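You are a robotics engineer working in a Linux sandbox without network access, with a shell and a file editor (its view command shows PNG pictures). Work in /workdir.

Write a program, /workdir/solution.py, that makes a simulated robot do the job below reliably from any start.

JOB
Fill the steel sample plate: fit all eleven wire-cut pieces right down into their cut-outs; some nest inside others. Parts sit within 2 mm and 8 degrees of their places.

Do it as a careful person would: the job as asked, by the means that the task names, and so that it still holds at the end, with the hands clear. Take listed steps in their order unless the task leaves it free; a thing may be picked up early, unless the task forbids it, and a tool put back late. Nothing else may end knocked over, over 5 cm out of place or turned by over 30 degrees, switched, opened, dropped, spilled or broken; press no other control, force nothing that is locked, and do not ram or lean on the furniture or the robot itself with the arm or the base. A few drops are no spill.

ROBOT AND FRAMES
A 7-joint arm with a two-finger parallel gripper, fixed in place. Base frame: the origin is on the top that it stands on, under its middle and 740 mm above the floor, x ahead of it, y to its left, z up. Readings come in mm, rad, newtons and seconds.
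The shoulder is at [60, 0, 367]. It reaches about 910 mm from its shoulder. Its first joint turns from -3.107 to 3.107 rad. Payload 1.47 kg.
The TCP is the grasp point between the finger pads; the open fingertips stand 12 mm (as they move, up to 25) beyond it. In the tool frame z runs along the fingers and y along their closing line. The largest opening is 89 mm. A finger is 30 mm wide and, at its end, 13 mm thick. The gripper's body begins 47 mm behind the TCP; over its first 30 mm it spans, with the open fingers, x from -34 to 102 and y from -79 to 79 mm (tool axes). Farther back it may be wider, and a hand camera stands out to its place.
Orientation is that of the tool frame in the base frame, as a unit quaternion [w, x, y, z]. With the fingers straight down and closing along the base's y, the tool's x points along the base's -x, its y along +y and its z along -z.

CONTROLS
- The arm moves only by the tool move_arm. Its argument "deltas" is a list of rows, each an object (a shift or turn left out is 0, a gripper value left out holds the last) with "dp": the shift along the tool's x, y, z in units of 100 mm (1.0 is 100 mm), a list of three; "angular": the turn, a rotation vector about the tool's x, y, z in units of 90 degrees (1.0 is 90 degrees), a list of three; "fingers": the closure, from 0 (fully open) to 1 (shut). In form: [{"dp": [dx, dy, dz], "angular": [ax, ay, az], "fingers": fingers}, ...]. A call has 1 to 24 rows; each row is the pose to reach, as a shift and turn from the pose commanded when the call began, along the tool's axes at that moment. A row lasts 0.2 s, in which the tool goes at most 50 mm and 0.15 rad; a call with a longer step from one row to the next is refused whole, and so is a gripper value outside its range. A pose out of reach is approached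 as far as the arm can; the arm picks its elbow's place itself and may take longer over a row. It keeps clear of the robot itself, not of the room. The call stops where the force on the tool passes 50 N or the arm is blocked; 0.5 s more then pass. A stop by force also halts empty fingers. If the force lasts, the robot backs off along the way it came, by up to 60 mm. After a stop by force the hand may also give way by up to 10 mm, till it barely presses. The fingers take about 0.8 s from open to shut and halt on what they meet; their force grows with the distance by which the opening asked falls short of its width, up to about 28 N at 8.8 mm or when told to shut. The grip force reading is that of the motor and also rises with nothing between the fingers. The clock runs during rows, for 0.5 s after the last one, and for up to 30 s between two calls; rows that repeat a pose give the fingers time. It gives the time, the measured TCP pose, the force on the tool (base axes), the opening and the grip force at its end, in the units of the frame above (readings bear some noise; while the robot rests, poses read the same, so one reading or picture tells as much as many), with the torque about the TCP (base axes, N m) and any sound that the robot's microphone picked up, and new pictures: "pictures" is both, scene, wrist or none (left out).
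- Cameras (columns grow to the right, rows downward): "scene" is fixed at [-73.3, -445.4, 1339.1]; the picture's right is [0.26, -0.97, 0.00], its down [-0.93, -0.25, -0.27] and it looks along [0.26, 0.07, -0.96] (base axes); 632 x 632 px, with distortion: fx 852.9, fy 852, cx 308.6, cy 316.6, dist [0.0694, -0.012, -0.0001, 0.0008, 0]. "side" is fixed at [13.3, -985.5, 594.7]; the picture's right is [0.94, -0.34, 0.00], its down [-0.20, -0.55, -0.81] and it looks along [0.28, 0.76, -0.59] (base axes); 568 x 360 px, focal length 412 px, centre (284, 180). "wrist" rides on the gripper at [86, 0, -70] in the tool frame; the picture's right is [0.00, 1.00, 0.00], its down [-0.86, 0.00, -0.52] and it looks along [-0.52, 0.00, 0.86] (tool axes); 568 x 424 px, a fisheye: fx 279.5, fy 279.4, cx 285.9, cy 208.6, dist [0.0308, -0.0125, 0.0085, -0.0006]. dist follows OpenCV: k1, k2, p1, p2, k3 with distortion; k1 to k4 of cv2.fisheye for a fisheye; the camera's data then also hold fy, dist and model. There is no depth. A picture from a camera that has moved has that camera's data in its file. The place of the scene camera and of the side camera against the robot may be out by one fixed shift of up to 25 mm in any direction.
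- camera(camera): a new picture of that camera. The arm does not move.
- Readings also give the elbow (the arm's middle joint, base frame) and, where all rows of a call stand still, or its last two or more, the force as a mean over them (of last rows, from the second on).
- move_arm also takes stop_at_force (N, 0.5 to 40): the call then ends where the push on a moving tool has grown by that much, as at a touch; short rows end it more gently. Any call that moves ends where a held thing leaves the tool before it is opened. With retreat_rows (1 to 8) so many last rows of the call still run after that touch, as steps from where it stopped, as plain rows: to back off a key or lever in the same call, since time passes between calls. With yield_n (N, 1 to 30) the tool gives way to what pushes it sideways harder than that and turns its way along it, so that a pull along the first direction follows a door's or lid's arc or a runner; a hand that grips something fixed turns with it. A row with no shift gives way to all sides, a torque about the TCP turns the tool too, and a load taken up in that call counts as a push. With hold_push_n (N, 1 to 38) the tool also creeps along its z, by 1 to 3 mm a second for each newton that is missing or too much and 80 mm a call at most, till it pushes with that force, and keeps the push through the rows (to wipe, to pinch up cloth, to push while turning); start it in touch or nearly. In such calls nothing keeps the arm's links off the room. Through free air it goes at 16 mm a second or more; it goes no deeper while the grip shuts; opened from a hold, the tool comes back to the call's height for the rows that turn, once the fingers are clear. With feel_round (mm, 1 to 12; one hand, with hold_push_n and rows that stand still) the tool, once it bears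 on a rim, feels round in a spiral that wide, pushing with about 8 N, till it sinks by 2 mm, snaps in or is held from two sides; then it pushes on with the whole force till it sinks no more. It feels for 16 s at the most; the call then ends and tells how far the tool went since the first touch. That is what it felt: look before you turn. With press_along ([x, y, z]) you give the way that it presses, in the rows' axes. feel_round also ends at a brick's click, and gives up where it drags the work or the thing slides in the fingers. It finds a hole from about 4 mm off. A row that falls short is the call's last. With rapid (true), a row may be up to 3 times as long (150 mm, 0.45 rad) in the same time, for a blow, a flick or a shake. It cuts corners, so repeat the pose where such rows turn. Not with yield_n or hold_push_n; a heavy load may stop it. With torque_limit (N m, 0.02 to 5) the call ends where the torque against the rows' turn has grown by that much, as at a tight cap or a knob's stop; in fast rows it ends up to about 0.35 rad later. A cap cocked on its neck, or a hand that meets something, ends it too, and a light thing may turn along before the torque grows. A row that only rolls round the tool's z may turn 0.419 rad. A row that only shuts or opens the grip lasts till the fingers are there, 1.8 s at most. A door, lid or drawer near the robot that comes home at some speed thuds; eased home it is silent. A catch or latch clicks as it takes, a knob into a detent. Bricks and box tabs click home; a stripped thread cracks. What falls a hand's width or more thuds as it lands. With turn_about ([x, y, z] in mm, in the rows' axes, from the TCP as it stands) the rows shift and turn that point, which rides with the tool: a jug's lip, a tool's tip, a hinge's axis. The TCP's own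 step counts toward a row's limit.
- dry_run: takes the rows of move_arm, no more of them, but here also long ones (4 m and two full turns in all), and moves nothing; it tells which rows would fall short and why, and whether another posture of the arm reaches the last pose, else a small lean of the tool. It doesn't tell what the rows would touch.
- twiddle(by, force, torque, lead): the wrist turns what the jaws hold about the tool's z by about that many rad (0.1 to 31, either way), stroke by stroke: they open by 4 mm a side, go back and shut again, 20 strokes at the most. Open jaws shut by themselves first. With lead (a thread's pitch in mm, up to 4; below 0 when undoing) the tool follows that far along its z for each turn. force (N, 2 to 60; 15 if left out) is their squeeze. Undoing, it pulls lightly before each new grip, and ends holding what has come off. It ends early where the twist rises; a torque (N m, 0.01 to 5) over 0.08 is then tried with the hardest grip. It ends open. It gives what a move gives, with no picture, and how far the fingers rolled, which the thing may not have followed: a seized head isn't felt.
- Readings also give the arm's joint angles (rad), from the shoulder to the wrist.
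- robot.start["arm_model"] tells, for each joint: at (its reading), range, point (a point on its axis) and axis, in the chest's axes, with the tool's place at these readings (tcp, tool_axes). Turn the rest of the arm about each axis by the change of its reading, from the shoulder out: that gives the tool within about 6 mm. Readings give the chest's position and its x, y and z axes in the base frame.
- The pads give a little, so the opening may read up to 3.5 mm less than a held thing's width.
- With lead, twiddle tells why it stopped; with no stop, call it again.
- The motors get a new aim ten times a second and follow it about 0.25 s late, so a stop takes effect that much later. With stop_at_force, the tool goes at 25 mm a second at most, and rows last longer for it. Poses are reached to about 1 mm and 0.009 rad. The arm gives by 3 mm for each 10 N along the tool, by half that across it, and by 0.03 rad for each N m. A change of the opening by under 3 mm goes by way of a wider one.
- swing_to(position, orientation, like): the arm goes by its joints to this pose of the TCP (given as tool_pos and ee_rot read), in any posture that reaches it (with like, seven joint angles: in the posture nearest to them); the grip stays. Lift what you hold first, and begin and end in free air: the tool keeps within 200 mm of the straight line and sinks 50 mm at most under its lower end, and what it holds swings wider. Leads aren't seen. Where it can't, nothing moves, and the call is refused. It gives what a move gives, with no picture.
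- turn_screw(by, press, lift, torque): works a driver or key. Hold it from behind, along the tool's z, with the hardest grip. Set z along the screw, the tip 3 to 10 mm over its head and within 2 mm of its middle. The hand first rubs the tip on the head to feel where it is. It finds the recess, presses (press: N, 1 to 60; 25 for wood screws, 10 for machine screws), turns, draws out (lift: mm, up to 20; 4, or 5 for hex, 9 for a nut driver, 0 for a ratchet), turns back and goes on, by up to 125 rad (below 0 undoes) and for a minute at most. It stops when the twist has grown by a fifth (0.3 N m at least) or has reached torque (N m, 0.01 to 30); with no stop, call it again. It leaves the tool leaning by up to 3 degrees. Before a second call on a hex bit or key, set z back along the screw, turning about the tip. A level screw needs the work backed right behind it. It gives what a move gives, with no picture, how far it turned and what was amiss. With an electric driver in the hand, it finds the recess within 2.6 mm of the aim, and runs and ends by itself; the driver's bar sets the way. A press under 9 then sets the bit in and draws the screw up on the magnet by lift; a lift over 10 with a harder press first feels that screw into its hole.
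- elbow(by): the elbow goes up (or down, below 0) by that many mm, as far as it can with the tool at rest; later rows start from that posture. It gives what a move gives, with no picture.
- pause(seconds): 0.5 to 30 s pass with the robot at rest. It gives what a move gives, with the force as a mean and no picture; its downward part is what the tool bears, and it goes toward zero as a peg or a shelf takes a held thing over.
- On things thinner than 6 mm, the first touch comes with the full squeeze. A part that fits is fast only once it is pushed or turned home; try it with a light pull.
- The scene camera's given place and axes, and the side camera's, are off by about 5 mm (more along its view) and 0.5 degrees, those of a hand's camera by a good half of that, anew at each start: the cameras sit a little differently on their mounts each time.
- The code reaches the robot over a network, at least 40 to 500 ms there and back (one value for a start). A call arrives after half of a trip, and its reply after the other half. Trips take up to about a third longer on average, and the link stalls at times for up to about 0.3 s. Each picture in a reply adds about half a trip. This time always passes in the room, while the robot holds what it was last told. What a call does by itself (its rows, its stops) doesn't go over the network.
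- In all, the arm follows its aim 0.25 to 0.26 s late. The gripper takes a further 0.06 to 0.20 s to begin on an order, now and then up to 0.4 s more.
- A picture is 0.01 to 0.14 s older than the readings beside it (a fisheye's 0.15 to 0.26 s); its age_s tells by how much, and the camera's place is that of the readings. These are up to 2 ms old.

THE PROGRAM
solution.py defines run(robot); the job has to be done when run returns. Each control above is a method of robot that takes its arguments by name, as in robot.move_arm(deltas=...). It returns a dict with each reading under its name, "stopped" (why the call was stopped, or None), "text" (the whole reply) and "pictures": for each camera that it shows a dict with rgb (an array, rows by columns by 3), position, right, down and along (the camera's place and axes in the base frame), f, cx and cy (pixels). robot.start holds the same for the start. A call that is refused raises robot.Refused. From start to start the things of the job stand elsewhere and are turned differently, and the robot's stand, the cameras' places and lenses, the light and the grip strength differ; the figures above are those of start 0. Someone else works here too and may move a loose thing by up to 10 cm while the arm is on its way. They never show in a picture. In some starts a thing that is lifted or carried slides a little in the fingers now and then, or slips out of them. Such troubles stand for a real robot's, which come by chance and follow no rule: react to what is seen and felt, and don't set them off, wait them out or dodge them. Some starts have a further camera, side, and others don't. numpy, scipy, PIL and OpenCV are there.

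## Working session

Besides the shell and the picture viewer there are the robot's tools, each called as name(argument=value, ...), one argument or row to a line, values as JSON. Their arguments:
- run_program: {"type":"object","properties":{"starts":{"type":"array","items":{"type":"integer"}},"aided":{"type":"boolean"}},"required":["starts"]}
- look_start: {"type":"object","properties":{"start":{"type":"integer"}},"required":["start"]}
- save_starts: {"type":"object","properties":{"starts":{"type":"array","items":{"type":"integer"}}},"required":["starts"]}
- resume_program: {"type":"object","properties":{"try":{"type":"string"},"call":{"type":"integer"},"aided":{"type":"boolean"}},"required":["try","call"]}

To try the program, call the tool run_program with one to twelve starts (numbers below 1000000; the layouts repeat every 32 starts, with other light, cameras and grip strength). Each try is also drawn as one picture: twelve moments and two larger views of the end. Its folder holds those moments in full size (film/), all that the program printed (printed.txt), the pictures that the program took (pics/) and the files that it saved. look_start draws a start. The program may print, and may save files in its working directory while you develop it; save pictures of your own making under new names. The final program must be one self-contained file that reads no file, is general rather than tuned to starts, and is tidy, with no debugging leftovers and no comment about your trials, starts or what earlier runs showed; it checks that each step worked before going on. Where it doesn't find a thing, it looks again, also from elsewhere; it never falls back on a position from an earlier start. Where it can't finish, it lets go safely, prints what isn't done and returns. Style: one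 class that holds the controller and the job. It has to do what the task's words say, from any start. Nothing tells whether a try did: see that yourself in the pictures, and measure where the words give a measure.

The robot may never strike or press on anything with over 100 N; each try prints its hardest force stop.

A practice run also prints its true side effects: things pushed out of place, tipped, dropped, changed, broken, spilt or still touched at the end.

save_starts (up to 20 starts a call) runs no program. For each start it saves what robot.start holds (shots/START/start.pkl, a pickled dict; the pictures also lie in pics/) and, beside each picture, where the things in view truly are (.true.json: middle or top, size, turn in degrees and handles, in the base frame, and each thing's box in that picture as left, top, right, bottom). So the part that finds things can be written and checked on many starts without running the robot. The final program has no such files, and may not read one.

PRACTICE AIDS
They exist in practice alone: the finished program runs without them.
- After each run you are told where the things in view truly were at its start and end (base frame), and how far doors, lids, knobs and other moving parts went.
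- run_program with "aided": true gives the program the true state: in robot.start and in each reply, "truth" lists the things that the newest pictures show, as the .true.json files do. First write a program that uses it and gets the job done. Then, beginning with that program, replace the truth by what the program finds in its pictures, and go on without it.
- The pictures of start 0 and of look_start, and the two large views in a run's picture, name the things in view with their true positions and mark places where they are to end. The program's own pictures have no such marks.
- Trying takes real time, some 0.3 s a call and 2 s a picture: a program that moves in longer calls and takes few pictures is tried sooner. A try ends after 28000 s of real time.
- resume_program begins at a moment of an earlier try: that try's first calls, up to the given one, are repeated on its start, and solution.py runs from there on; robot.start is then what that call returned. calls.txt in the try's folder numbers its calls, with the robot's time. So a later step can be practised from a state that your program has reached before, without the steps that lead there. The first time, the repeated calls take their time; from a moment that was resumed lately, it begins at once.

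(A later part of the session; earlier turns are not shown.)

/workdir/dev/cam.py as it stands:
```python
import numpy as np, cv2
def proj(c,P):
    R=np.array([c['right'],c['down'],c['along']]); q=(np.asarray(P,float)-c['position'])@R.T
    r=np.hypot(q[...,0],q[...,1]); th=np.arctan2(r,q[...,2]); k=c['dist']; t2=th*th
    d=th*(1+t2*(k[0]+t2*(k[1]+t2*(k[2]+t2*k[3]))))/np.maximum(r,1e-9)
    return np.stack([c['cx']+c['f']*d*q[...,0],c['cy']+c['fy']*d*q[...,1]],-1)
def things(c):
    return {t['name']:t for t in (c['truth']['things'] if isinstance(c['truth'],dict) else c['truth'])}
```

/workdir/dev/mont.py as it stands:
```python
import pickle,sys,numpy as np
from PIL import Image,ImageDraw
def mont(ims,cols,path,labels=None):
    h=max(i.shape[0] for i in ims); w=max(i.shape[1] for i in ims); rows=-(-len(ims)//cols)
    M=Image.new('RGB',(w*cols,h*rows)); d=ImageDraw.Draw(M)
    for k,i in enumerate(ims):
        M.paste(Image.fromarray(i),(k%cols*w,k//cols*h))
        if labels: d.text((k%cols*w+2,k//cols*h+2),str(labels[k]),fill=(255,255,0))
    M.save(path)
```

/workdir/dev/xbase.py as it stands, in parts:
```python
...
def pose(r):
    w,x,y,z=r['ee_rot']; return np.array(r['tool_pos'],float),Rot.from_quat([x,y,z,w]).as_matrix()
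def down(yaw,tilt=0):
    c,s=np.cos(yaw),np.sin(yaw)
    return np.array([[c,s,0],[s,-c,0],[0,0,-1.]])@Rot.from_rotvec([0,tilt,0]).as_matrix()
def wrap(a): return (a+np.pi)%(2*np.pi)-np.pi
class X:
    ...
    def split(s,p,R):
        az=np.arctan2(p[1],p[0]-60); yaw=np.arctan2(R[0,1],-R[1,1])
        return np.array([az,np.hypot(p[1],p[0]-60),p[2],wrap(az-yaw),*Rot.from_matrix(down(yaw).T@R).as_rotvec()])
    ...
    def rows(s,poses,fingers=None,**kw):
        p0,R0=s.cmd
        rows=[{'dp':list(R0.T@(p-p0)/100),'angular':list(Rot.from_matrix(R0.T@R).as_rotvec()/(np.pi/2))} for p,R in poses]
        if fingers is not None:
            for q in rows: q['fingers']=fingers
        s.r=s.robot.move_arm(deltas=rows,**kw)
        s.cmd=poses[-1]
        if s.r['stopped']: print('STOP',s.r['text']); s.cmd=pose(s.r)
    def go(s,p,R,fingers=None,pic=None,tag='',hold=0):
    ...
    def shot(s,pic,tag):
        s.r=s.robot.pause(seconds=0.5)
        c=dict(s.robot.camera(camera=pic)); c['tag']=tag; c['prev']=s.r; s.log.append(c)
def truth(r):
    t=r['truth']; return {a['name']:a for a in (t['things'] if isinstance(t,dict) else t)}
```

```bash
cd /workdir; cat > dev/kin.py <<'E'
import pickle,numpy as np,json
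from scipy.spatial.transform import Rotation as Rot
from scipy.optimize import least_squares
np.set_printoptions(precision=2,suppress=True,linewidth=200)
d=pickle.load(open('shots/0/start.pkl','rb')); M=d['arm_model']
def fk(q,M=M):
    R=np.eye(3); t=np.zeros(3); pts=[]
    for a,p,q0,qi in zip(M['axis'],M['point'],M['at'],q):
        a=np.array(a)/np.linalg.norm(a); p=np.array(p); pts.append(R@p+t+[0,0,367]); Q=Rot.from_rotvec(a*(qi-q0)).as_matrix()
        t=R@(p-Q@p)+t; R=R@Q
    return R@M['tcp']+t+[0,0,367],R@np.array(M['tool_axes']).T,np.array(pts)
if __name__=='__main__':
    p,R,pts=fk(np.zeros(7)); print(p,R,pts)
    for j2 in (-.3,-.1,0,.1,.3,.5,.7):
        for j4 in (3.12,):
            def f(x):
                p,R,_=fk([0,j2,0,j4,0,x[0],0]); return R[0,2]
            x=least_squares(f,[0.]).x; print(j2,j4,x,fk([0,j2,0,j4,0,x[0],0])[0],fk([0,j2,0,j4,0,x[0],0])[2][[3,5,6]][:,[0,2]].ravel())
    rs=[]
    for s in range(32):
        T={}
        for c in ['scene','wrist','side']:
            for t in json.load(open(f'shots/{s}/pics/000_{c}.true.json'))['things']: T[t['name']]=t
        for n,t in T.items():
            if n.split()[0] in('sample','brown','red','blue'): continue
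            rs.append((round(np.hypot(t['centre'][0]-60,t['centre'][1])),s,n,t['centre'],t['tilt']))
    rs.sort(); [print(r) for r in rs[:26]]; print(rs[-4:])
E
python3 dev/kin.py; python3 - <<'E'
from PIL import Image
M=Image.new('RGB',(1704,1080))
for i,s in enumerate([28,10,2,8,22,13,3,4,6]): M.paste(Image.open(f'/workdir/shots/{s}/pics/000_side.png').resize((568,360)),(i%3*568,i//3*360))
M.save('/workdir/pics/a.png')
E
```

```text
[ -40.93    0.06 1249.38] [[-1.  0.  0.]
 [-0. -1.  0.]
 [ 0.  0.  1.]] [[  60.      0.    367.  ]
 [  60.      0.    367.  ]
 [  60.     -0.01  660.07]
 [ 112.5    -0.01  660.  ]
 [  34.95   -0.01 1002.54]
 [  34.95   -0.01 1002.54]
 [ -40.96    0.01 1099.58]]
-0.3 3.12 [0.32] [281.33   0.03 115.12] [ 23.57 662.43 205.41 361.95 281.34 264.92]
-0.1 3.12 [0.12] [277.42   0.04  86.33] [ 82.99 663.77 201.51 333.16 277.44 236.13]
0 3.12 [0.02] [273.34   0.04  72.37] [112.5  660.   197.43 319.2  273.35 222.17]
0.1 3.12 [-0.08] [267.88   0.04  58.89] [141.49 653.29 191.97 305.72 267.9  208.69]
0.3 3.12 [-0.28] [253.08   0.05  33.89] [196.74 631.39 177.16 280.72 253.09 183.69]
0.5 3.12 [-0.48] [233.6    0.05  12.34] [246.54 598.96 157.69 259.17 233.61 162.14]
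0.7 3.12 [-0.68] [210.23   0.05  -4.92] [288.91 557.27 134.32 241.91 210.24 144.88]
(104, 7, 'octagon sleeve', [164.0, 1.0, 26.0], 0)
(127, 1, 'fir tree root', [173.0, 58.0, 21.0], 0)
(135, 15, 'lobed cam', [192.0, -29.0, 21.0], 0)
(161, 13, 'gear', [205.0, 71.0, 21.0], 0)
(168, 10, 'tee piece', [225.0, -34.0, 21.0], 0)
(174, 18, 'fir tree root', [204.0, 98.0, 21.0], 0)
(184, 2, 'star', [222.0, 88.0, 21.0], 0)
(186, 9, 'tee piece', [220.0, 95.0, 21.0], 0)
(190, 14, 'star', [225.0, 94.0, 21.0], 0)
(191, 17, 'tee piece', [232.0, -83.0, 21.0], 0)
(193, 4, 'tee piece', [208.0, 124.0, 21.0], 0)
(196, 25, 'gear', [200.0, 137.0, 21.0], 0)
(199, 0, 'hexagon', [213.0, -127.0, 26.0], 0)
(199, 4, 'fir tree root', [218.0, -121.0, 21.0], 0)
(199, 12, 'tee piece', [226.0, 110.0, 21.0], 0)
(201, 26, 'cross', [250.0, 65.0, 26.0], 0)
(202, 2, 'octagon sleeve', [244.0, -84.0, 26.0], 0)
(204, 9, 'cross', [155.0, 180.0, 26.0], 0)
(205, 4, 'lobed cam', [109.0, -199.0, 16.0], 16)
(206, 31, 'gear', [261.0, -44.0, 21.0], 0)
(207, 22, 'tee piece', [250.0, 81.0, 21.0], 0)
(209, 27, 'gear', [242.0, -103.0, 21.0], 0)
(213, 5, 'hexagon', [254.0, -89.0, 26.0], 0)
(213, 23, 'round pin', [199.0, -161.0, 31.0], 0)
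(216, 6, 'gear', [223.0, 142.0, 21.0], 0)
(216, 10, 'cross', [276.0, 12.0, 26.0], 0)
[(697, 11, 'lobed cam', [654.0, 364.0, 15.0], 15), (699, 20, 'square block', [670.0, 341.0, 11.0], 0), (701, 5, 'flatted disc', [328.0, -648.0, 11.0], 0), (705, 13, 'flatted disc', [756.0, -113.0, 11.0], 90)]
```

View /workdir/pics/a.png

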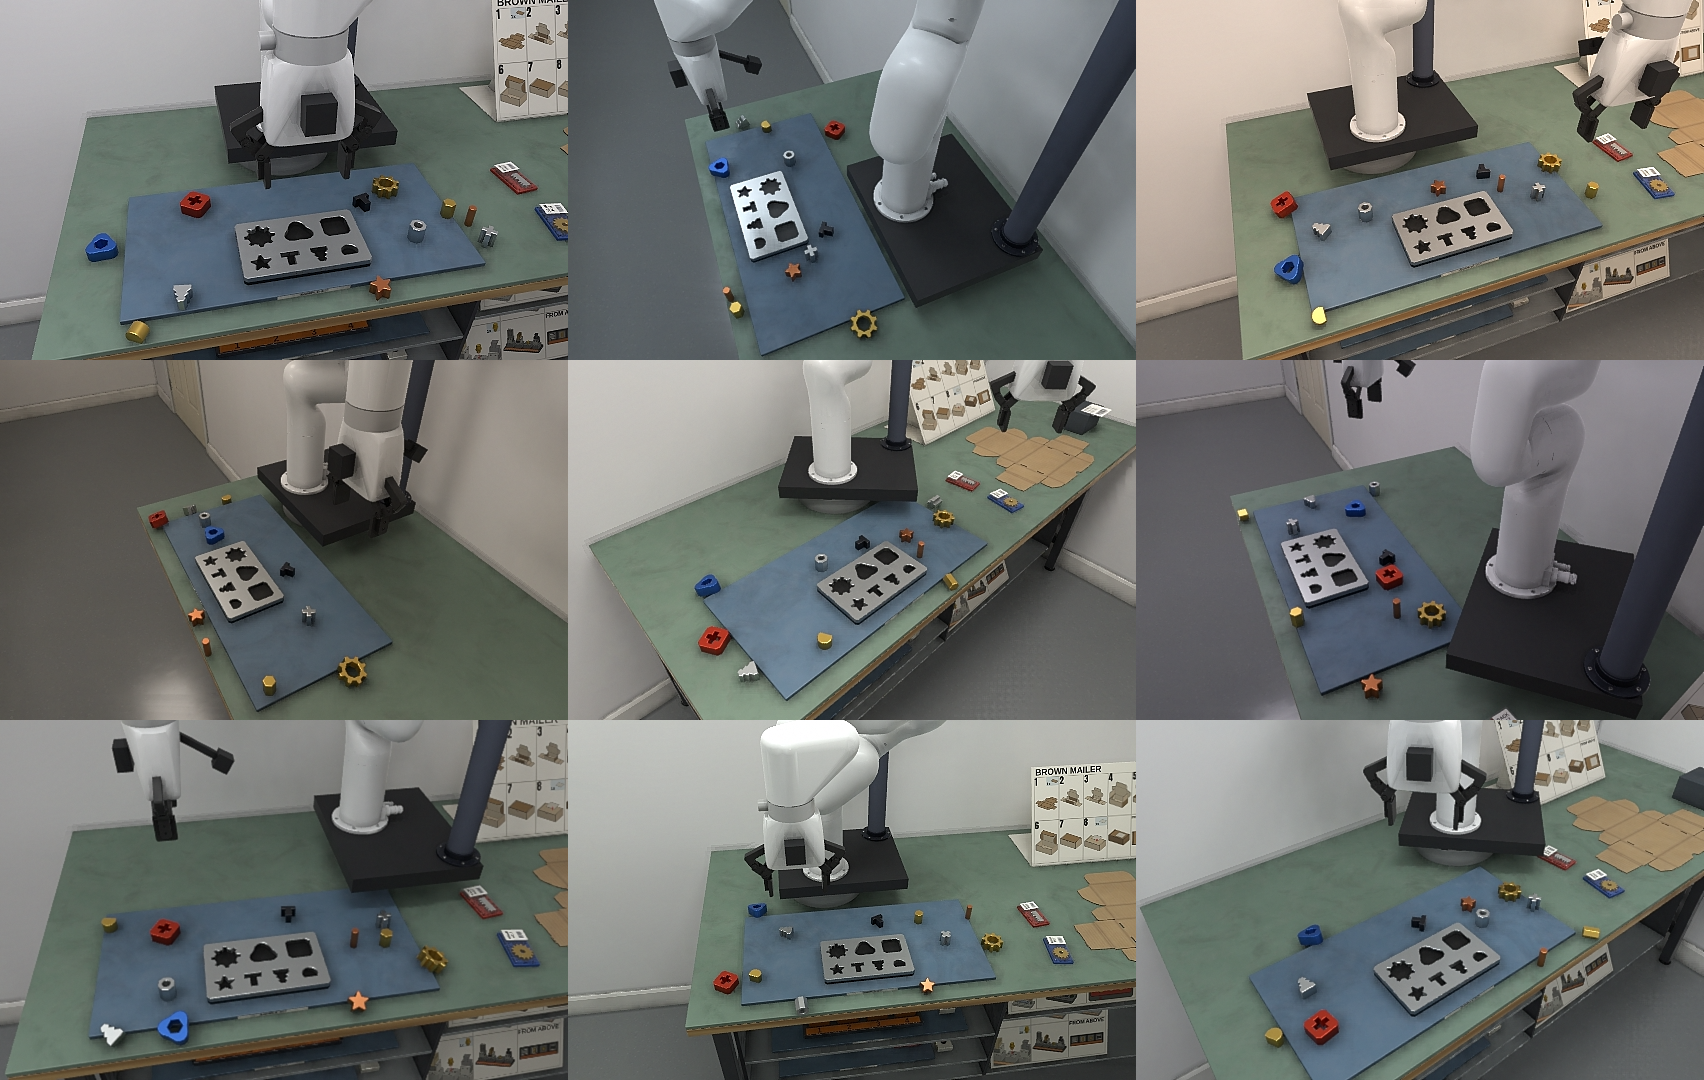

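```bash
cd /workdir; cat >> dev/xbase.py <<'E'
from scipy.optimize import least_squares
def fk(M,q):
    R=np.eye(3); t=np.zeros(3)
    for a,p,q0,qi in zip(M['axis'],M['point'],M['at'],q):
        a=np.array(a)/np.linalg.norm(a); p=np.array(p); Q=Rot.from_rotvec(a*(qi-q0)).as_matrix()
        t=R@(p-Q@p)+t; R=R@Q
    return R@M['tcp']+t+[0,0,367],R@np.array(M['tool_axes']).T
def ik(M,p,R):
    az=np.arctan2(p[1],p[0]-60); yaw=np.arctan2(R[0,1],-R[1,1])
    def f(q):
        a,B=fk(M,q); return np.r_[a-p,200*Rot.from_matrix(B@R.T).as_rotvec(),20*q[2]]
    return least_squares(f,[az,.5,0,2.2,0,.5,wrap(az-yaw)]).x
def swing(x,p,R,tag=''):
    p=np.array(p,float); q=ik(x.robot.start['arm_model'],p,R); a=Rot.from_matrix(R).as_quat()
    x.r=x.robot.swing_to(position=list(p),orientation=[a[3],a[0],a[1],a[2]],like=list(q)); x.cmd=(p,R); p1,R1=pose(x.r)
    print('swing',tag,'t',x.r['t'],'real %.1f'%(time.time()-x.t0),'err',np.round(p1-p,2),np.round(Rot.from_matrix(R1@R.T).as_rotvec(),4),x.r['joint angles'],np.round(q,2),x.r['stopped'])
E
cat dev/xbase.py > solution.py; cat >> solution.py <<'E'
def run(robot):
    x=X(robot); T=truth(robot.start)
    swing(x,[300,-450,150],down(-1.0)); print(x.r['text'])
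    swing(x,[300,100,150],down(2.5))
    swing(x,[300,-450,150],down(-3.5))
    swing(x,[260,-450,100],down(-1.0))
    R=down(-1.0); p=np.array([260,-450,60.])
    x.go(p,R)
    for d in [(0,0,0),(0,0,0),(.3,0,0),(.3,0,0),(.3,0,0),(.3,0,0),(-.3,0,0),(-.3,0,0),(-.3,0,0),(0,.5,0),(0,.5,0),(0,-.5,0),(0,-.5,0),(0,0,-3),(0,0,-3),(0,0,3),(0,0,3)]:
        p=p+d; x.go(p,R,tag=str(d))
    for a in (.004,.008,.012,.008,.004,0): x.go(p,down(-1+a),tag='yaw%g'%a)
    x.r=robot.pause(seconds=3); print(x.r['text'])
    for f in (0,.3,.5,.7,.85,1):
        x.go([260,-450,42],R,fingers=f,hold=5)
        x.shot('wrist','f%g'%f)
        if f in(0,.7): x.shot('side','f%g'%f)
        x.rows([(np.array([260,-450,42.-k]),R) for k in range(1,24)],stop_at_force=3)
        print('touch',f,x.r['width'],x.r['tool_pos'],x.r['wrist_force'])
        x.r=robot.pause(seconds=1); print('   ',x.r['tool_pos'],x.r['wrist_force'])
    x.go([260,-450,60],R,fingers=0)
    for yaw in (-0.35,1.22,-1.92):
      swing(x,[250,-600,220],down(yaw)); x.shot('side','body'); x.shot('scene','body')
    x.go([250,-600,220],down(-1.92),fingers=.7,hold=4); x.shot('side','body')
    swing(x,[300,-100,250],down(-0.3)); x.shot('wrist','slab')
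    swing(x,[300,100,250],down(0.6)); x.shot('wrist','slab')
    swing(x,[100,-300,250],down(-1.4)); x.shot('wrist','slab')
    pickle.dump(x.log,open('log.pkl','wb'))
E
```

```text
(no output)
```

run_program(
  starts=[0],
  aided=true,
)

```text
start 0: the program ran to its end; ended at 126 s after 91 calls; force stops 0; side effects: none; picture: runs/006_start0/film.png
truly, at the start (base frame, mm): gear middle [359.0, -37.0, 21.0], turned 16.0 degrees; lobed cam middle [154.0, -583.0, 21.0], turned -58.0 degrees; square block middle [284.0, -168.0, 21.0], turned -16.0 degrees; star middle [445.0, -129.0, 16.0], turned 26.0 degrees; tee piece middle [190.0, -280.0, 21.0], turned 40.0 degrees; fir tree root middle [252.0, -659.0, 11.0], turned 9.0 degrees; flatted disc middle [314.0, -518.0, 21.0], turned 99.0 degrees; octagon sleeve middle [178.0, -521.0, 26.0], turned -85.0 degrees; hexagon middle [213.0, -127.0, 26.0], turned 112.0 degrees; cross middle [373.0, -111.0, 26.0], turned 157.0 degrees; round pin middle [338.0, -182.0, 31.0], turned -50.0 degrees; sample plate middle [335.0, -330.0, 19.0], turned 90.0 degrees; sample kit board middle [280.0, -330.0, 5.0], turned 90.0 degrees
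truly, at the end (base frame, mm): gear middle [359.0, -37.0, 21.0], turned 16.0 degrees; lobed cam middle [154.0, -583.0, 21.0], turned -58.0 degrees; square block middle [284.0, -168.0, 21.0], turned -16.0 degrees; star middle [445.0, -129.0, 16.0], turned 26.0 degrees; tee piece middle [190.0, -281.0, 21.0], turned 40.0 degrees; fir tree root middle [252.0, -659.0, 11.0], turned 9.0 degrees; flatted disc middle [314.0, -518.0, 21.0], turned 99.0 degrees; octagon sleeve middle [178.0, -521.0, 26.0], turned -85.0 degrees; hexagon middle [213.0, -127.0, 26.0], turned 112.0 degrees; cross middle [373.0, -111.0, 26.0], turned 157.0 degrees; round pin middle [338.0, -182.0, 31.0], turned -50.0 degrees; sample kit board middle [280.0, -330.0, 5.0], turned 90.0 degrees; sample plate middle [334.0, -331.0, 19.0], turned 90.0 degrees
truly, parts that move: brown mailer left inner wall turns from 90 (shut) to 0 (open) degrees: 0 at the start, 0 to 0 on the way, 0 at the end; brown mailer left wall top turns from 90 (shut) to 0 (open) degrees: 0 at the start, 0 to 0 on the way, 0 at the end; brown mailer left outer wall turns from 90 (shut) to 0 (open) degrees: -0 at the start, -0 to -0 on the way, -0 at the end
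[-0.1, -0.0, 366.9]
chest axes: [[1.0, 0.0, 0.0], [0.0, 1.0, 0.0], [0.0, 0.0, 1.0]]
stopped in row 3: the force on the tool changed by as much as was asked; the commanded pose now lies on the row's line, as far along as the tool got
touch 0.85 13.4 [269.3, -450.7, 53.2] [1.1, 0.1, -0.6]
    [268.7, -450.8, 53.2] [-0.7, 0.0, 1.3]
 t 83.3 real 83.0 err [-0.1  0.7 -1.1] [-0.0045  0.0002  0.0011] [-1.147, 0.621, -0.005, 2.131, 0.003, 0.386, -0.155] psi -0.15 None 0.0 [0.5, -0.1, -0.4]
STOP t: 87.7
tool_pos: [259.3, -450.2, 34.5]
ee_rot: [0.002, 0.878, -0.479, 0.001]
wrist_force: [0.4, 0.2, 1.3]
wrist_torque: [-0.02, -0.01, 0.02]
width: 0.0
grasp_force: 21.6
joint angles: [-1.148, 0.641, -0.005, 2.124, 0.005, 0.374, -0.157]
elbow: [150.9, -195.3, 571.0]
joints allow a turn about the tool's z of: [4.014, -3.665]
chest position: [-0.1, -0.0, 366.9]
chest axes: [[1.0, 0.0, 0.0], [0.0, 1.0, 0.0], [0.0, 0.0, 1.0]]
stopped in row 10: the force on the tool changed by as much as was asked; the commanded pose now lies on the row's line, as far along as the tool got
touch 1 0.0 [259.3, -450.2, 34.5] [0.4, 0.2, 1.3]
    [259.2, -450.0, 34.5] [0.0, -0.3, 0.6]
 t 90.9 real 90.2 err [0.4 1.5 0.6] [ 0.0045 -0.0002 -0.0006] [-1.145, 0.567, -0.005, 2.14, 0.009, 0.436, -0.157] psi -0.15 None 88.7 [-0.2, -0.4, 0.2]
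swing  t 92.8 real 91.1 err [0.2 0.1 0.4] [-0.0003 -0.002   0.0003] [-1.258, 0.641, -0.007, 1.45, 0.007, 1.049, -0.918] [-1.26  0.64 -0.    1.45  0.    1.05 -0.91] None
swing  t 98.7 real 96.2 err [ 0.3 -0.3 -0.4] [ 0.0011 -0.0016 -0.0018] [-1.274, 0.644, 0.014, 1.449, -0.007, 1.049, -2.478] [-1.26  0.64 -0.    1.45  0.    1.05 -2.48] None
swing  t 106.4 real 101.7 err [ 0.1  0.  -0.5] [0.0005 0.0028 0.001 ] [-1.237, 0.644, -0.035, 1.449, 0.023, 1.049, 0.641] [-1.26  0.64 -0.    1.45  0.    1.05  0.66] None
 t 112.0 real 106.3 err [ 0.1  0.  -0.4] [0.0005 0.0028 0.001 ] [-1.237, 0.644, -0.035, 1.449, 0.023, 1.049, 0.641] psi 0.66 None 26.0 [0.1, -0.7, -0.4]
swing  t 116.3 real 109.1 err [ 0.2  0.4 -0.4] [ 0.0023  0.0017 -0.001 ] [-0.407, -0.668, 0.014, 2.85, 0.012, 0.962, -0.103] [-0.39 -0.67 -0.    2.85  0.    0.96 -0.1 ] None
swing  t 119.8 real 112.7 err [-0.5  0.   0.2] [-0.0044  0.0007 -0.0014] [0.384, -0.672, 0.014, 2.85, 0.007, 0.967, -0.208] [ 0.39 -0.67 -0.    2.85  0.    0.96 -0.21] None
swing  t 124.4 real 116.2 err [-0.4 -0.3  0.4] [0.0028 0.0002 0.0005] [-1.384, -0.478, -0.056, 2.724, -0.033, 0.897, -0.014] [-1.44 -0.48 -0.    2.73  0.    0.89 -0.04] None
```

```bash
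cd /workdir; d=$(ls -d runs/*|tail -1); echo $d; grep -v -E "^(chest|joint angles|elbow|grasp_f|wrist_t|ee_rot|width|t:)" $d/printed.txt | sed -E 's/psi.*//' | cut -c1-230 | grep -v "^ t " | head -110
```

```text
runs/006_start0
swing  t 3.9 real 2.1 err [-0.1 -0.6 -0.1] [-0.0018  0.001   0.0011] [-1.082, 0.394, 0.002, 2.079, -0.003, 0.667, -0.08] [-1.08  0.39 -0.    2.08  0.    0.67 -0.08] None
tool_pos: [299.9, -450.6, 149.9]
wrist_force: [-0.4, 0.7, 0.3]
swing  t 7.1 real 4.6 err [-0.4  0.5 -0.2] [-0.0038 -0.0051 -0.0013] [0.394, -0.339, 0.005, 2.986, -0.009, 0.49, -2.093] [ 0.39 -0.34 -0.    2.98  0.    0.5  -2.11] None
swing  t 13.1 real 8.5 err [-0.2  0.   0. ] [ 0.0043  0.0013 -0.0015] [-1.016, 0.396, -0.066, 2.077, 0.044, 0.674, 2.388] [-1.08  0.39  0.    2.08  0.    0.67  2.42] None
swing  t 16.9 real 11.3 err [0.4 0.1 0.2] [0.0019 0.0035 0.0011] [-1.157, 0.468, 0.005, 2.152, -0.01, 0.525, -0.145] [-1.15  0.47  0.    2.15  0.    0.52 -0.15] None
(0, 0, 0) t 19.0 real 12.6 err [-0.4  0.4  1. ] [0.001  0.0018 0.0011] [-1.154, 0.567, 0.002, 2.14, -0.007, 0.438, -0.148] 
(0, 0, 0) t 20.0 real 14.0 err [-0.4  0.4  1. ] [0.001  0.0018 0.0011] [-1.154, 0.567, 0.002, 2.14, -0.007, 0.438, -0.148] 
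(0.3, 0, 0) t 20.9 real 14.7 err [-0.9  0.5 -0.1] [0.001  0.0018 0.0011] [-1.154, 0.571, 0.0, 2.138, -0.007, 0.435, -0.148] 
(0.3, 0, 0) t 21.9 real 15.3 err [-1.  -0.4 -0.2] [0.0019 0.0035 0.0011] [-1.154, 0.572, 0.0, 2.135, -0.007, 0.438, -0.148] 
(0.3, 0, 0) t 22.9 real 15.8 err [-0.2 -0.2 -0.1] [0.001  0.0018 0.0011] [-1.152, 0.572, 0.0, 2.133, -0.007, 0.438, -0.147] 
(0.3, 0, 0) t 23.8 real 16.5 err [ 0.5  0.  -0.2] [0.001  0.0018 0.0011] [-1.15, 0.572, 0.0, 2.133, -0.007, 0.438, -0.145] 
(-0.3, 0, 0) t 24.8 real 17.2 err [ 0.7  0.  -0.2] [0.001  0.0018 0.0011] [-1.15, 0.572, 0.0, 2.133, -0.007, 0.438, -0.145] 
(-0.3, 0, 0) t 25.7 real 18.3 err [ 1.   0.  -0.2] [0.001  0.0018 0.0011] [-1.15, 0.572, 0.0, 2.133, -0.007, 0.438, -0.145] 
(-0.3, 0, 0) t 26.6 real 18.9 err [ 0.4 -0.4 -0.1] [0.001  0.0018 0.0011] [-1.152, 0.572, 0.0, 2.133, -0.007, 0.438, -0.147] 
(0, 0.5, 0) t 27.7 real 19.5 err [ 0.2  0.2 -0.2] [0.001  0.0018 0.0011] [-1.152, 0.571, 0.0, 2.138, -0.007, 0.435, -0.147] 
(0, 0.5, 0) t 28.6 real 20.1 err [ 0.2 -0.3 -0.2] [0.001  0.0018 0.0011] [-1.152, 0.571, 0.0, 2.138, -0.007, 0.435, -0.147] 
(0, -0.5, 0) t 29.5 real 20.7 err [0.1 0.2 0.9] [0.001  0.0018 0.0011] [-1.152, 0.569, 0.0, 2.138, -0.007, 0.438, -0.147] 
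(0, -0.5, 0) t 30.6 real 21.5 err [ 0.4 -0.3 -0.2] [0.0019 0.0035 0.0011] [-1.152, 0.574, 0.0, 2.133, -0.007, 0.436, -0.147] 
(0, 0, -3) t 31.5 real 22.7 err [ 0.4 -0.5  0.6] [0.001  0.0018 0.0011] [-1.152, 0.579, 0.0, 2.131, -0.007, 0.433, -0.147] 
(0, 0, -3) t 32.5 real 23.4 err [0.2 0.4 0.3] [0.0019 0.0035 0.0011] [-1.15, 0.586, 0.0, 2.133, -0.007, 0.424, -0.147] 
(0, 0, 3) t 33.4 real 24.0 err [ 0.6  0.3 -0.5] [0.001  0.0018 0.0011] [-1.15, 0.581, 0.0, 2.135, -0.005, 0.429, -0.147] 
(0, 0, 3) t 34.4 real 24.6 err [ 0.4 -0.1  0.2] [0.001  0.0018 0.0011] [-1.15, 0.571, 0.0, 2.135, -0.005, 0.438, -0.147] 
yaw0.004 t 35.4 real 25.3 err [-0.4 -0.4  0.1] [ 0.001   0.0018 -0.0029] [-1.152, 0.571, 0.0, 2.136, -0.005, 0.436, -0.148] 
yaw0.008 t 36.4 real 26.1 err [-0.4 -0.3  0.1] [0.001  0.0018 0.0021] [-1.154, 0.571, 0.002, 2.136, -0.007, 0.436, -0.157] 
yaw0.012 t 37.4 real 27.2 err [-0.4 -0.3  0.1] [ 0.0009  0.0018 -0.0019] [-1.154, 0.571, 0.002, 2.136, -0.007, 0.436, -0.155] 
yaw0.008 t 38.4 real 27.8 err [-0.4 -0.3  0.1] [0.001  0.0018 0.0021] [-1.154, 0.571, 0.002, 2.136, -0.007, 0.436, -0.155] 
yaw0.004 t 39.4 real 28.4 err [-0.4 -0.3  0. ] [ 0.001   0.0018 -0.0029] [-1.152, 0.571, 0.0, 2.136, -0.005, 0.436, -0.148] 
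yaw0 t 40.3 real 29.1 err [-0.4 -0.3  0. ] [0.001  0.0018 0.0011] [-1.152, 0.571, 0.0, 2.136, -0.005, 0.436, -0.148] 
tool_pos: [259.9, -450.3, 60.0]
wrist_force: [-1.0, 0.0, 0.0]
mean force: [0.19, 0.17, -0.05]
STOP t: 50.7
tool_pos: [259.8, -449.6, 40.3]
wrist_force: [-0.3, -0.5, -0.2]
joints allow a turn about the tool's z of: [4.014, -3.665]
stopped in row 4: the force on the tool changed by as much as was asked; the commanded pose now lies on the row's line, as far along as the tool got
touch 0 88.7 [259.8, -449.6, 40.3] [-0.3, -0.5, -0.2]
    [259.8, -449.7, 40.3] [0.5, 0.9, -0.2]
STOP t: 57.8
tool_pos: [263.8, -451.6, 47.9]
wrist_force: [0.5, 0.2, 2.6]
joints allow a turn about the tool's z of: [4.014, -3.665]
stopped in row 4: the force on the tool changed by as much as was asked; the commanded pose now lies on the row's line, as far along as the tool got
touch 0.3 62.0 [263.8, -451.6, 47.9] [0.5, 0.2, 2.6]
    [263.8, -451.5, 47.9] [1.0, -0.8, 1.2]
STOP t: 64.6
tool_pos: [265.8, -450.3, 51.3]
wrist_force: [-0.6, 0.3, 3.1]
joints allow a turn about the tool's z of: [3.84, -3.665]
stopped in row 4: the force on the tool changed by as much as was asked; the commanded pose now lies on the row's line, as far along as the tool got
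touch 0.5 43.7 [265.8, -450.3, 51.3] [-0.6, 0.3, 3.1]
    [266.2, -450.7, 51.4] [-0.5, 0.9, 1.4]
STOP t: 72.9
tool_pos: [267.5, -451.7, 52.9]
wrist_force: [-0.7, 0.5, 2.5]
joints allow a turn about the tool's z of: [4.014, -3.665]
stopped in row 3: the force on the tool changed by as much as was asked; the commanded pose now lies on the row's line, as far along as the tool got
touch 0.7 26.4 [267.5, -451.7, 52.9] [-0.7, 0.5, 2.5]
    [267.2, -451.9, 53.0] [-0.2, 0.4, 1.0]
STOP t: 79.6
tool_pos: [269.3, -450.7, 53.2]
wrist_force: [1.1, 0.1, -0.6]
joints allow a turn about the tool's z of: [3.84, -3.665]
stopped in row 3: the force on the tool changed by as much as was asked; the commanded pose now lies on the row's line, as far along as the tool got
touch 0.85 13.4 [269.3, -450.7, 53.2] [1.1, 0.1, -0.6]
    [268.7, -450.8, 53.2] [-0.7, 0.0, 1.3]
STOP t: 87.7
tool_pos: [259.3, -450.2, 34.5]
wrist_force: [0.4, 0.2, 1.3]
joints allow a turn about the tool's z of: [4.014, -3.665]
stopped in row 10: the force on the tool changed by as much as was asked; the commanded pose now lies on the row's line, as far along as the tool got
touch 1 0.0 [259.3, -450.2, 34.5] [0.4, 0.2, 1.3]
    [259.2, -450.0, 34.5] [0.0, -0.3, 0.6]
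swing  t 92.8 real 91.1 err [0.2 0.1 0.4] [-0.0003 -0.002   0.0003] [-1.258, 0.641, -0.007, 1.45, 0.007, 1.049, -0.918] [-1.26  0.64 -0.    1.45  0.    1.05 -0.91] None
swing  t 98.7 real 96.2 err [ 0.3 -0.3 -0.4] [ 0.0011 -0.0016 -0.0018] [-1.274, 0.644, 0.014, 1.449, -0.007, 1.049, -2.478] [-1.26  0.64 -0.    1.45  0.    1.05 -2.48] None
swing  t 106.4 real 101.7 err [ 0.1  0.  -0.5] [0.0005 0.0028 0.001 ] [-1.237, 0.644, -0.035, 1.449, 0.023, 1.049, 0.641] [-1.26  0.64 -0.    1.45  0.    1.05  0.66] None
swing  t 116.3 real 109.1 err [ 0.2  0.4 -0.4] [ 0.0023  0.0017 -0.001 ] [-0.407, -0.668, 0.014, 2.85, 0.012, 0.962, -0.103] [-0.39 -0.67 -0.    2.85  0.    0.96 -0.1 ] None
swing  t 119.8 real 112.7 err [-0.5  0.   0.2] [-0.0044  0.0007 -0.0014] [0.384, -0.672, 0.014, 2.85, 0.007, 0.967, -0.208] [ 0.39 -0.67 -0.    2.85  0.    0.96 -0.21] None
swing  t 124.4 real 116.2 err [-0.4 -0.3  0.4] [0.0028 0.0002 0.0005] [-1.384, -0.478, -0.056, 2.724, -0.033, 0.897, -0.014] [-1.44 -0.48 -0.    2.73  0.    0.89 -0.04] None
```

```bash
cd /workdir; cat >> dev/cam.py <<'E'
def projp(c,P):
    R=np.array([c['right'],c['down'],c['along']]); q=(np.asarray(P,float)-c['position'])@R.T
    x=q[...,:2]/q[...,2:]; r2=(x*x).sum(-1,keepdims=True); k=c.get('dist',[0,0,0,0,0])
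    return x*(1+k[0]*r2+k[1]*r2*r2)*c['f']+[c['cx'],c['cy']]
E
python3 - <<'E'
import pickle,sys,cv2
sys.path.insert(0,'dev')
from mont import *
from cam import *
from xbase import pose
L=pickle.load(open('runs/006_start0/log.pkl','rb'))
ims=[]
for c in L:
    if c['tag']=='body' and 'side' in c['pictures']:
        w=c['pictures']['side']; p,R=pose(c['prev'])
        # rectify onto the tool plane that faces the camera
        d=R.T@(w['position']-p); ax=0 if abs(d[1])>abs(d[0]) else 1
        a,b=np.meshgrid(np.arange(-110,130,.5),np.arange(-220,40,.5)); G=p+a[...,None]*R[:,ax]+b[...,None]*R[:,2]
        u=projp(w,G).astype(np.float32); im=cv2.remap(w['rgb'],u[...,0],u[...,1],cv2.INTER_CUBIC)
        im=(255*(im/255)**.6).astype(np.uint8); im[::40,20::40]=(255,0,0); im[1::40,20::40]=(255,0,0);im[::40,21::40]=(255,0,0); cv2.circle(im,(220,440),3,(0,255,0)); ims.append(im); print(ax,d)
mont(ims,4,'pics/a.png')
ims=[c['pictures']['wrist']['rgb'] for c in L if 'wrist' in c['pictures']]
ims=[ims[i] for i in (1,2,3,6,7,8)]
mont(ims,3,'pics/b.png')
E
```

```text
0 [ -90.13300983  443.02329311 -375.23231778]
1 [-442.49135441  -88.29835942 -375.82779433]
1 [ 443.34662416   92.09937735 -374.62778266]
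1 [ 443.34662416   92.09937735 -374.62778266]
```

View /workdir/pics/a.png

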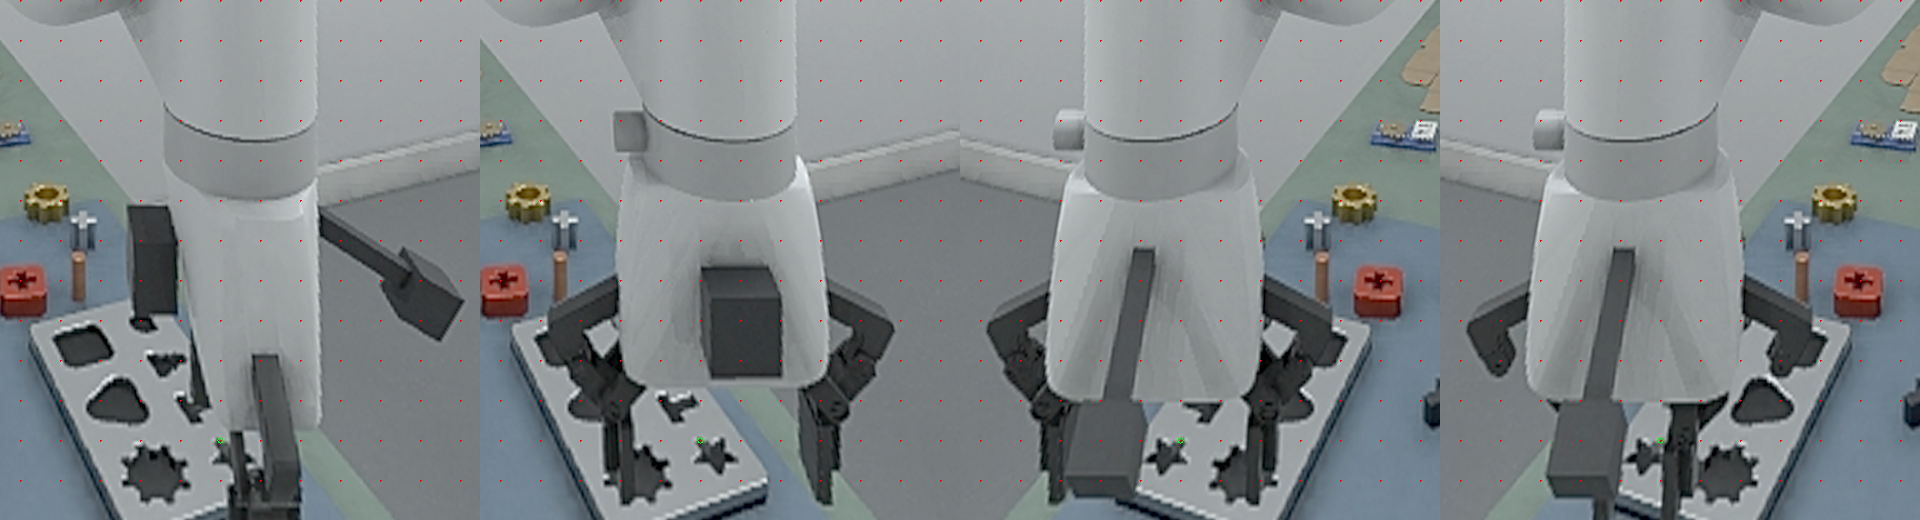

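View /workdir/pics/b.png

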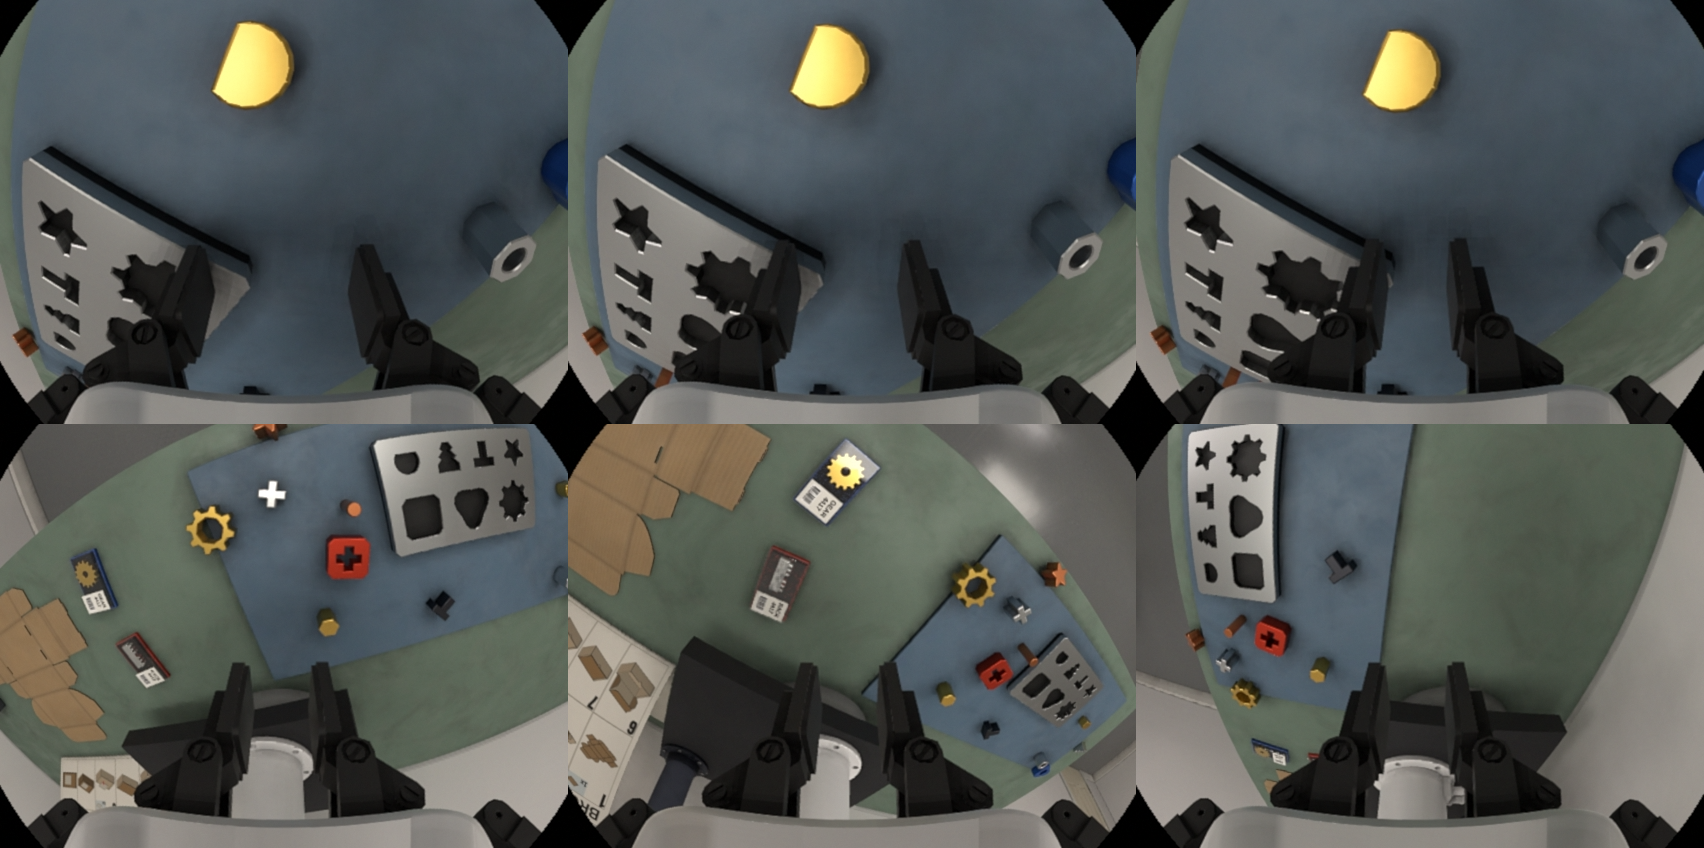

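```bash
cd /workdir; python3 - <<'E'
import pickle,sys,cv2,numpy as np
sys.path.insert(0,'dev')
from mont import *
from cam import *
from xbase import pose,Rot
np.set_printoptions(precision=3,suppress=True,linewidth=200)
ims=[]
for s in range(40):
    d=pickle.load(open(f'shots/{s}/start.pkl','rb')); p,R=pose(d); w=d['pictures']['wrist']
    if s<14: print(s,R.T@(w['position']-p),R.T@w['along'],w['f'],w['cx'],w['cy'],w['dist'],w['rgb'].shape,w['age_s'],w['rgb'][400:420,240:330].mean((0,1)).round(),d['pictures']['scene'].get('model'))
    if s in (1,2,9,12,13,15,19,22):
        c=d['pictures']['scene']; x,y=np.meshgrid(np.arange(-250,200,1.),np.arange(300,-200,-1.)); u=projp(c,np.stack([x,y,x*0+100],-1)).astype(np.float32)
        im=cv2.remap(c['rgb'],u[...,0],u[...,1],cv2.INTER_LINEAR); im=(255*(im/255)**.6).astype(np.uint8)
        for k in range(2):
            for j in range(2): im[k::50,j::50]=(255,0,0)
        cv2.circle(im,(250,300),4,(0,255,0)); ims.append(im)
mont(ims,4,'pics/a.png')
E
```

```text
0 [ 85.6     0.259 -70.601] [-0.517 -0.     0.856] 279.5 285.9 208.6 [ 0.031 -0.013  0.009 -0.001] (424, 568, 3) 0.19 [103. 101.  97.] radial
1 [ 86.9   1.  -70.5] [-0.517 -0.001  0.856] 279.5 285.9 208.6 [ 0.031 -0.013  0.009 -0.001] (424, 568, 3) 0.213 [140. 129. 115.] radial
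2 [ 87.3  -0.1 -70.8] [-0.516  0.     0.856] 279.5 285.9 208.6 [ 0.031 -0.013  0.009 -0.001] (424, 568, 3) 0.214 [134. 123. 112.] radial
3 [ 86.9   0.6 -70.6] [-0.517  0.001  0.856] 279.5 285.9 208.6 [ 0.031 -0.013  0.009 -0.001] (424, 568, 3) 0.182 [96. 98. 97.] radial
4 [ 85.2  -0.1 -70.7] [-0.516  0.001  0.856] 279.5 285.9 208.6 [ 0.031 -0.013  0.009 -0.001] (424, 568, 3) 0.224 [124. 125. 120.] radial
5 [ 85.   -0.4 -70.7] [-0.517  0.001  0.856] 279.5 285.9 208.6 [ 0.031 -0.013  0.009 -0.001] (424, 568, 3) 0.179 [115. 113. 109.] radial
6 [ 86.9  -0.4 -70.4] [-0.516  0.001  0.856] 279.5 285.9 208.6 [ 0.031 -0.013  0.009 -0.001] (424, 568, 3) 0.205 [115. 113. 101.] radial
7 [ 85.4   0.9 -70.6] [-0.517 -0.     0.856] 279.5 285.9 208.6 [ 0.031 -0.013  0.009 -0.001] (424, 568, 3) 0.233 [121. 120. 117.] radial
8 [ 86.2  -0.7 -70.3] [-0.518 -0.     0.855] 279.5 285.9 208.6 [ 0.031 -0.013  0.009 -0.001] (424, 568, 3) 0.202 [114. 120. 118.] radial
9 [ 87.2  -0.5 -70.5] [-0.517  0.     0.856] 279.5 285.9 208.6 [ 0.031 -0.013  0.009 -0.001] (424, 568, 3) 0.247 [149. 142. 127.] radial
10 [ 87.3   0.6 -70.6] [-0.517 -0.002  0.856] 279.5 285.9 208.6 [ 0.031 -0.013  0.009 -0.001] (424, 568, 3) 0.213 [103. 109. 110.] radial
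11 [ 87.2  -0.2 -70.7] [-0.517  0.001  0.856] 279.5 285.9 208.6 [ 0.031 -0.013  0.009 -0.001] (424, 568, 3) 0.241 [115. 113. 109.] radial
12 [ 87.3   0.2 -70.6] [-0.517 -0.     0.856] 279.5 285.9 208.6 [ 0.031 -0.013  0.009 -0.001] (424, 568, 3) 0.178 [113. 109. 108.] radial
13 [ 85.4   0.6 -70.6] [-0.516  0.001  0.857] 279.5 285.9 208.6 [ 0.031 -0.013  0.009 -0.001] (424, 568, 3) 0.168 [104. 107. 114.] radial
```

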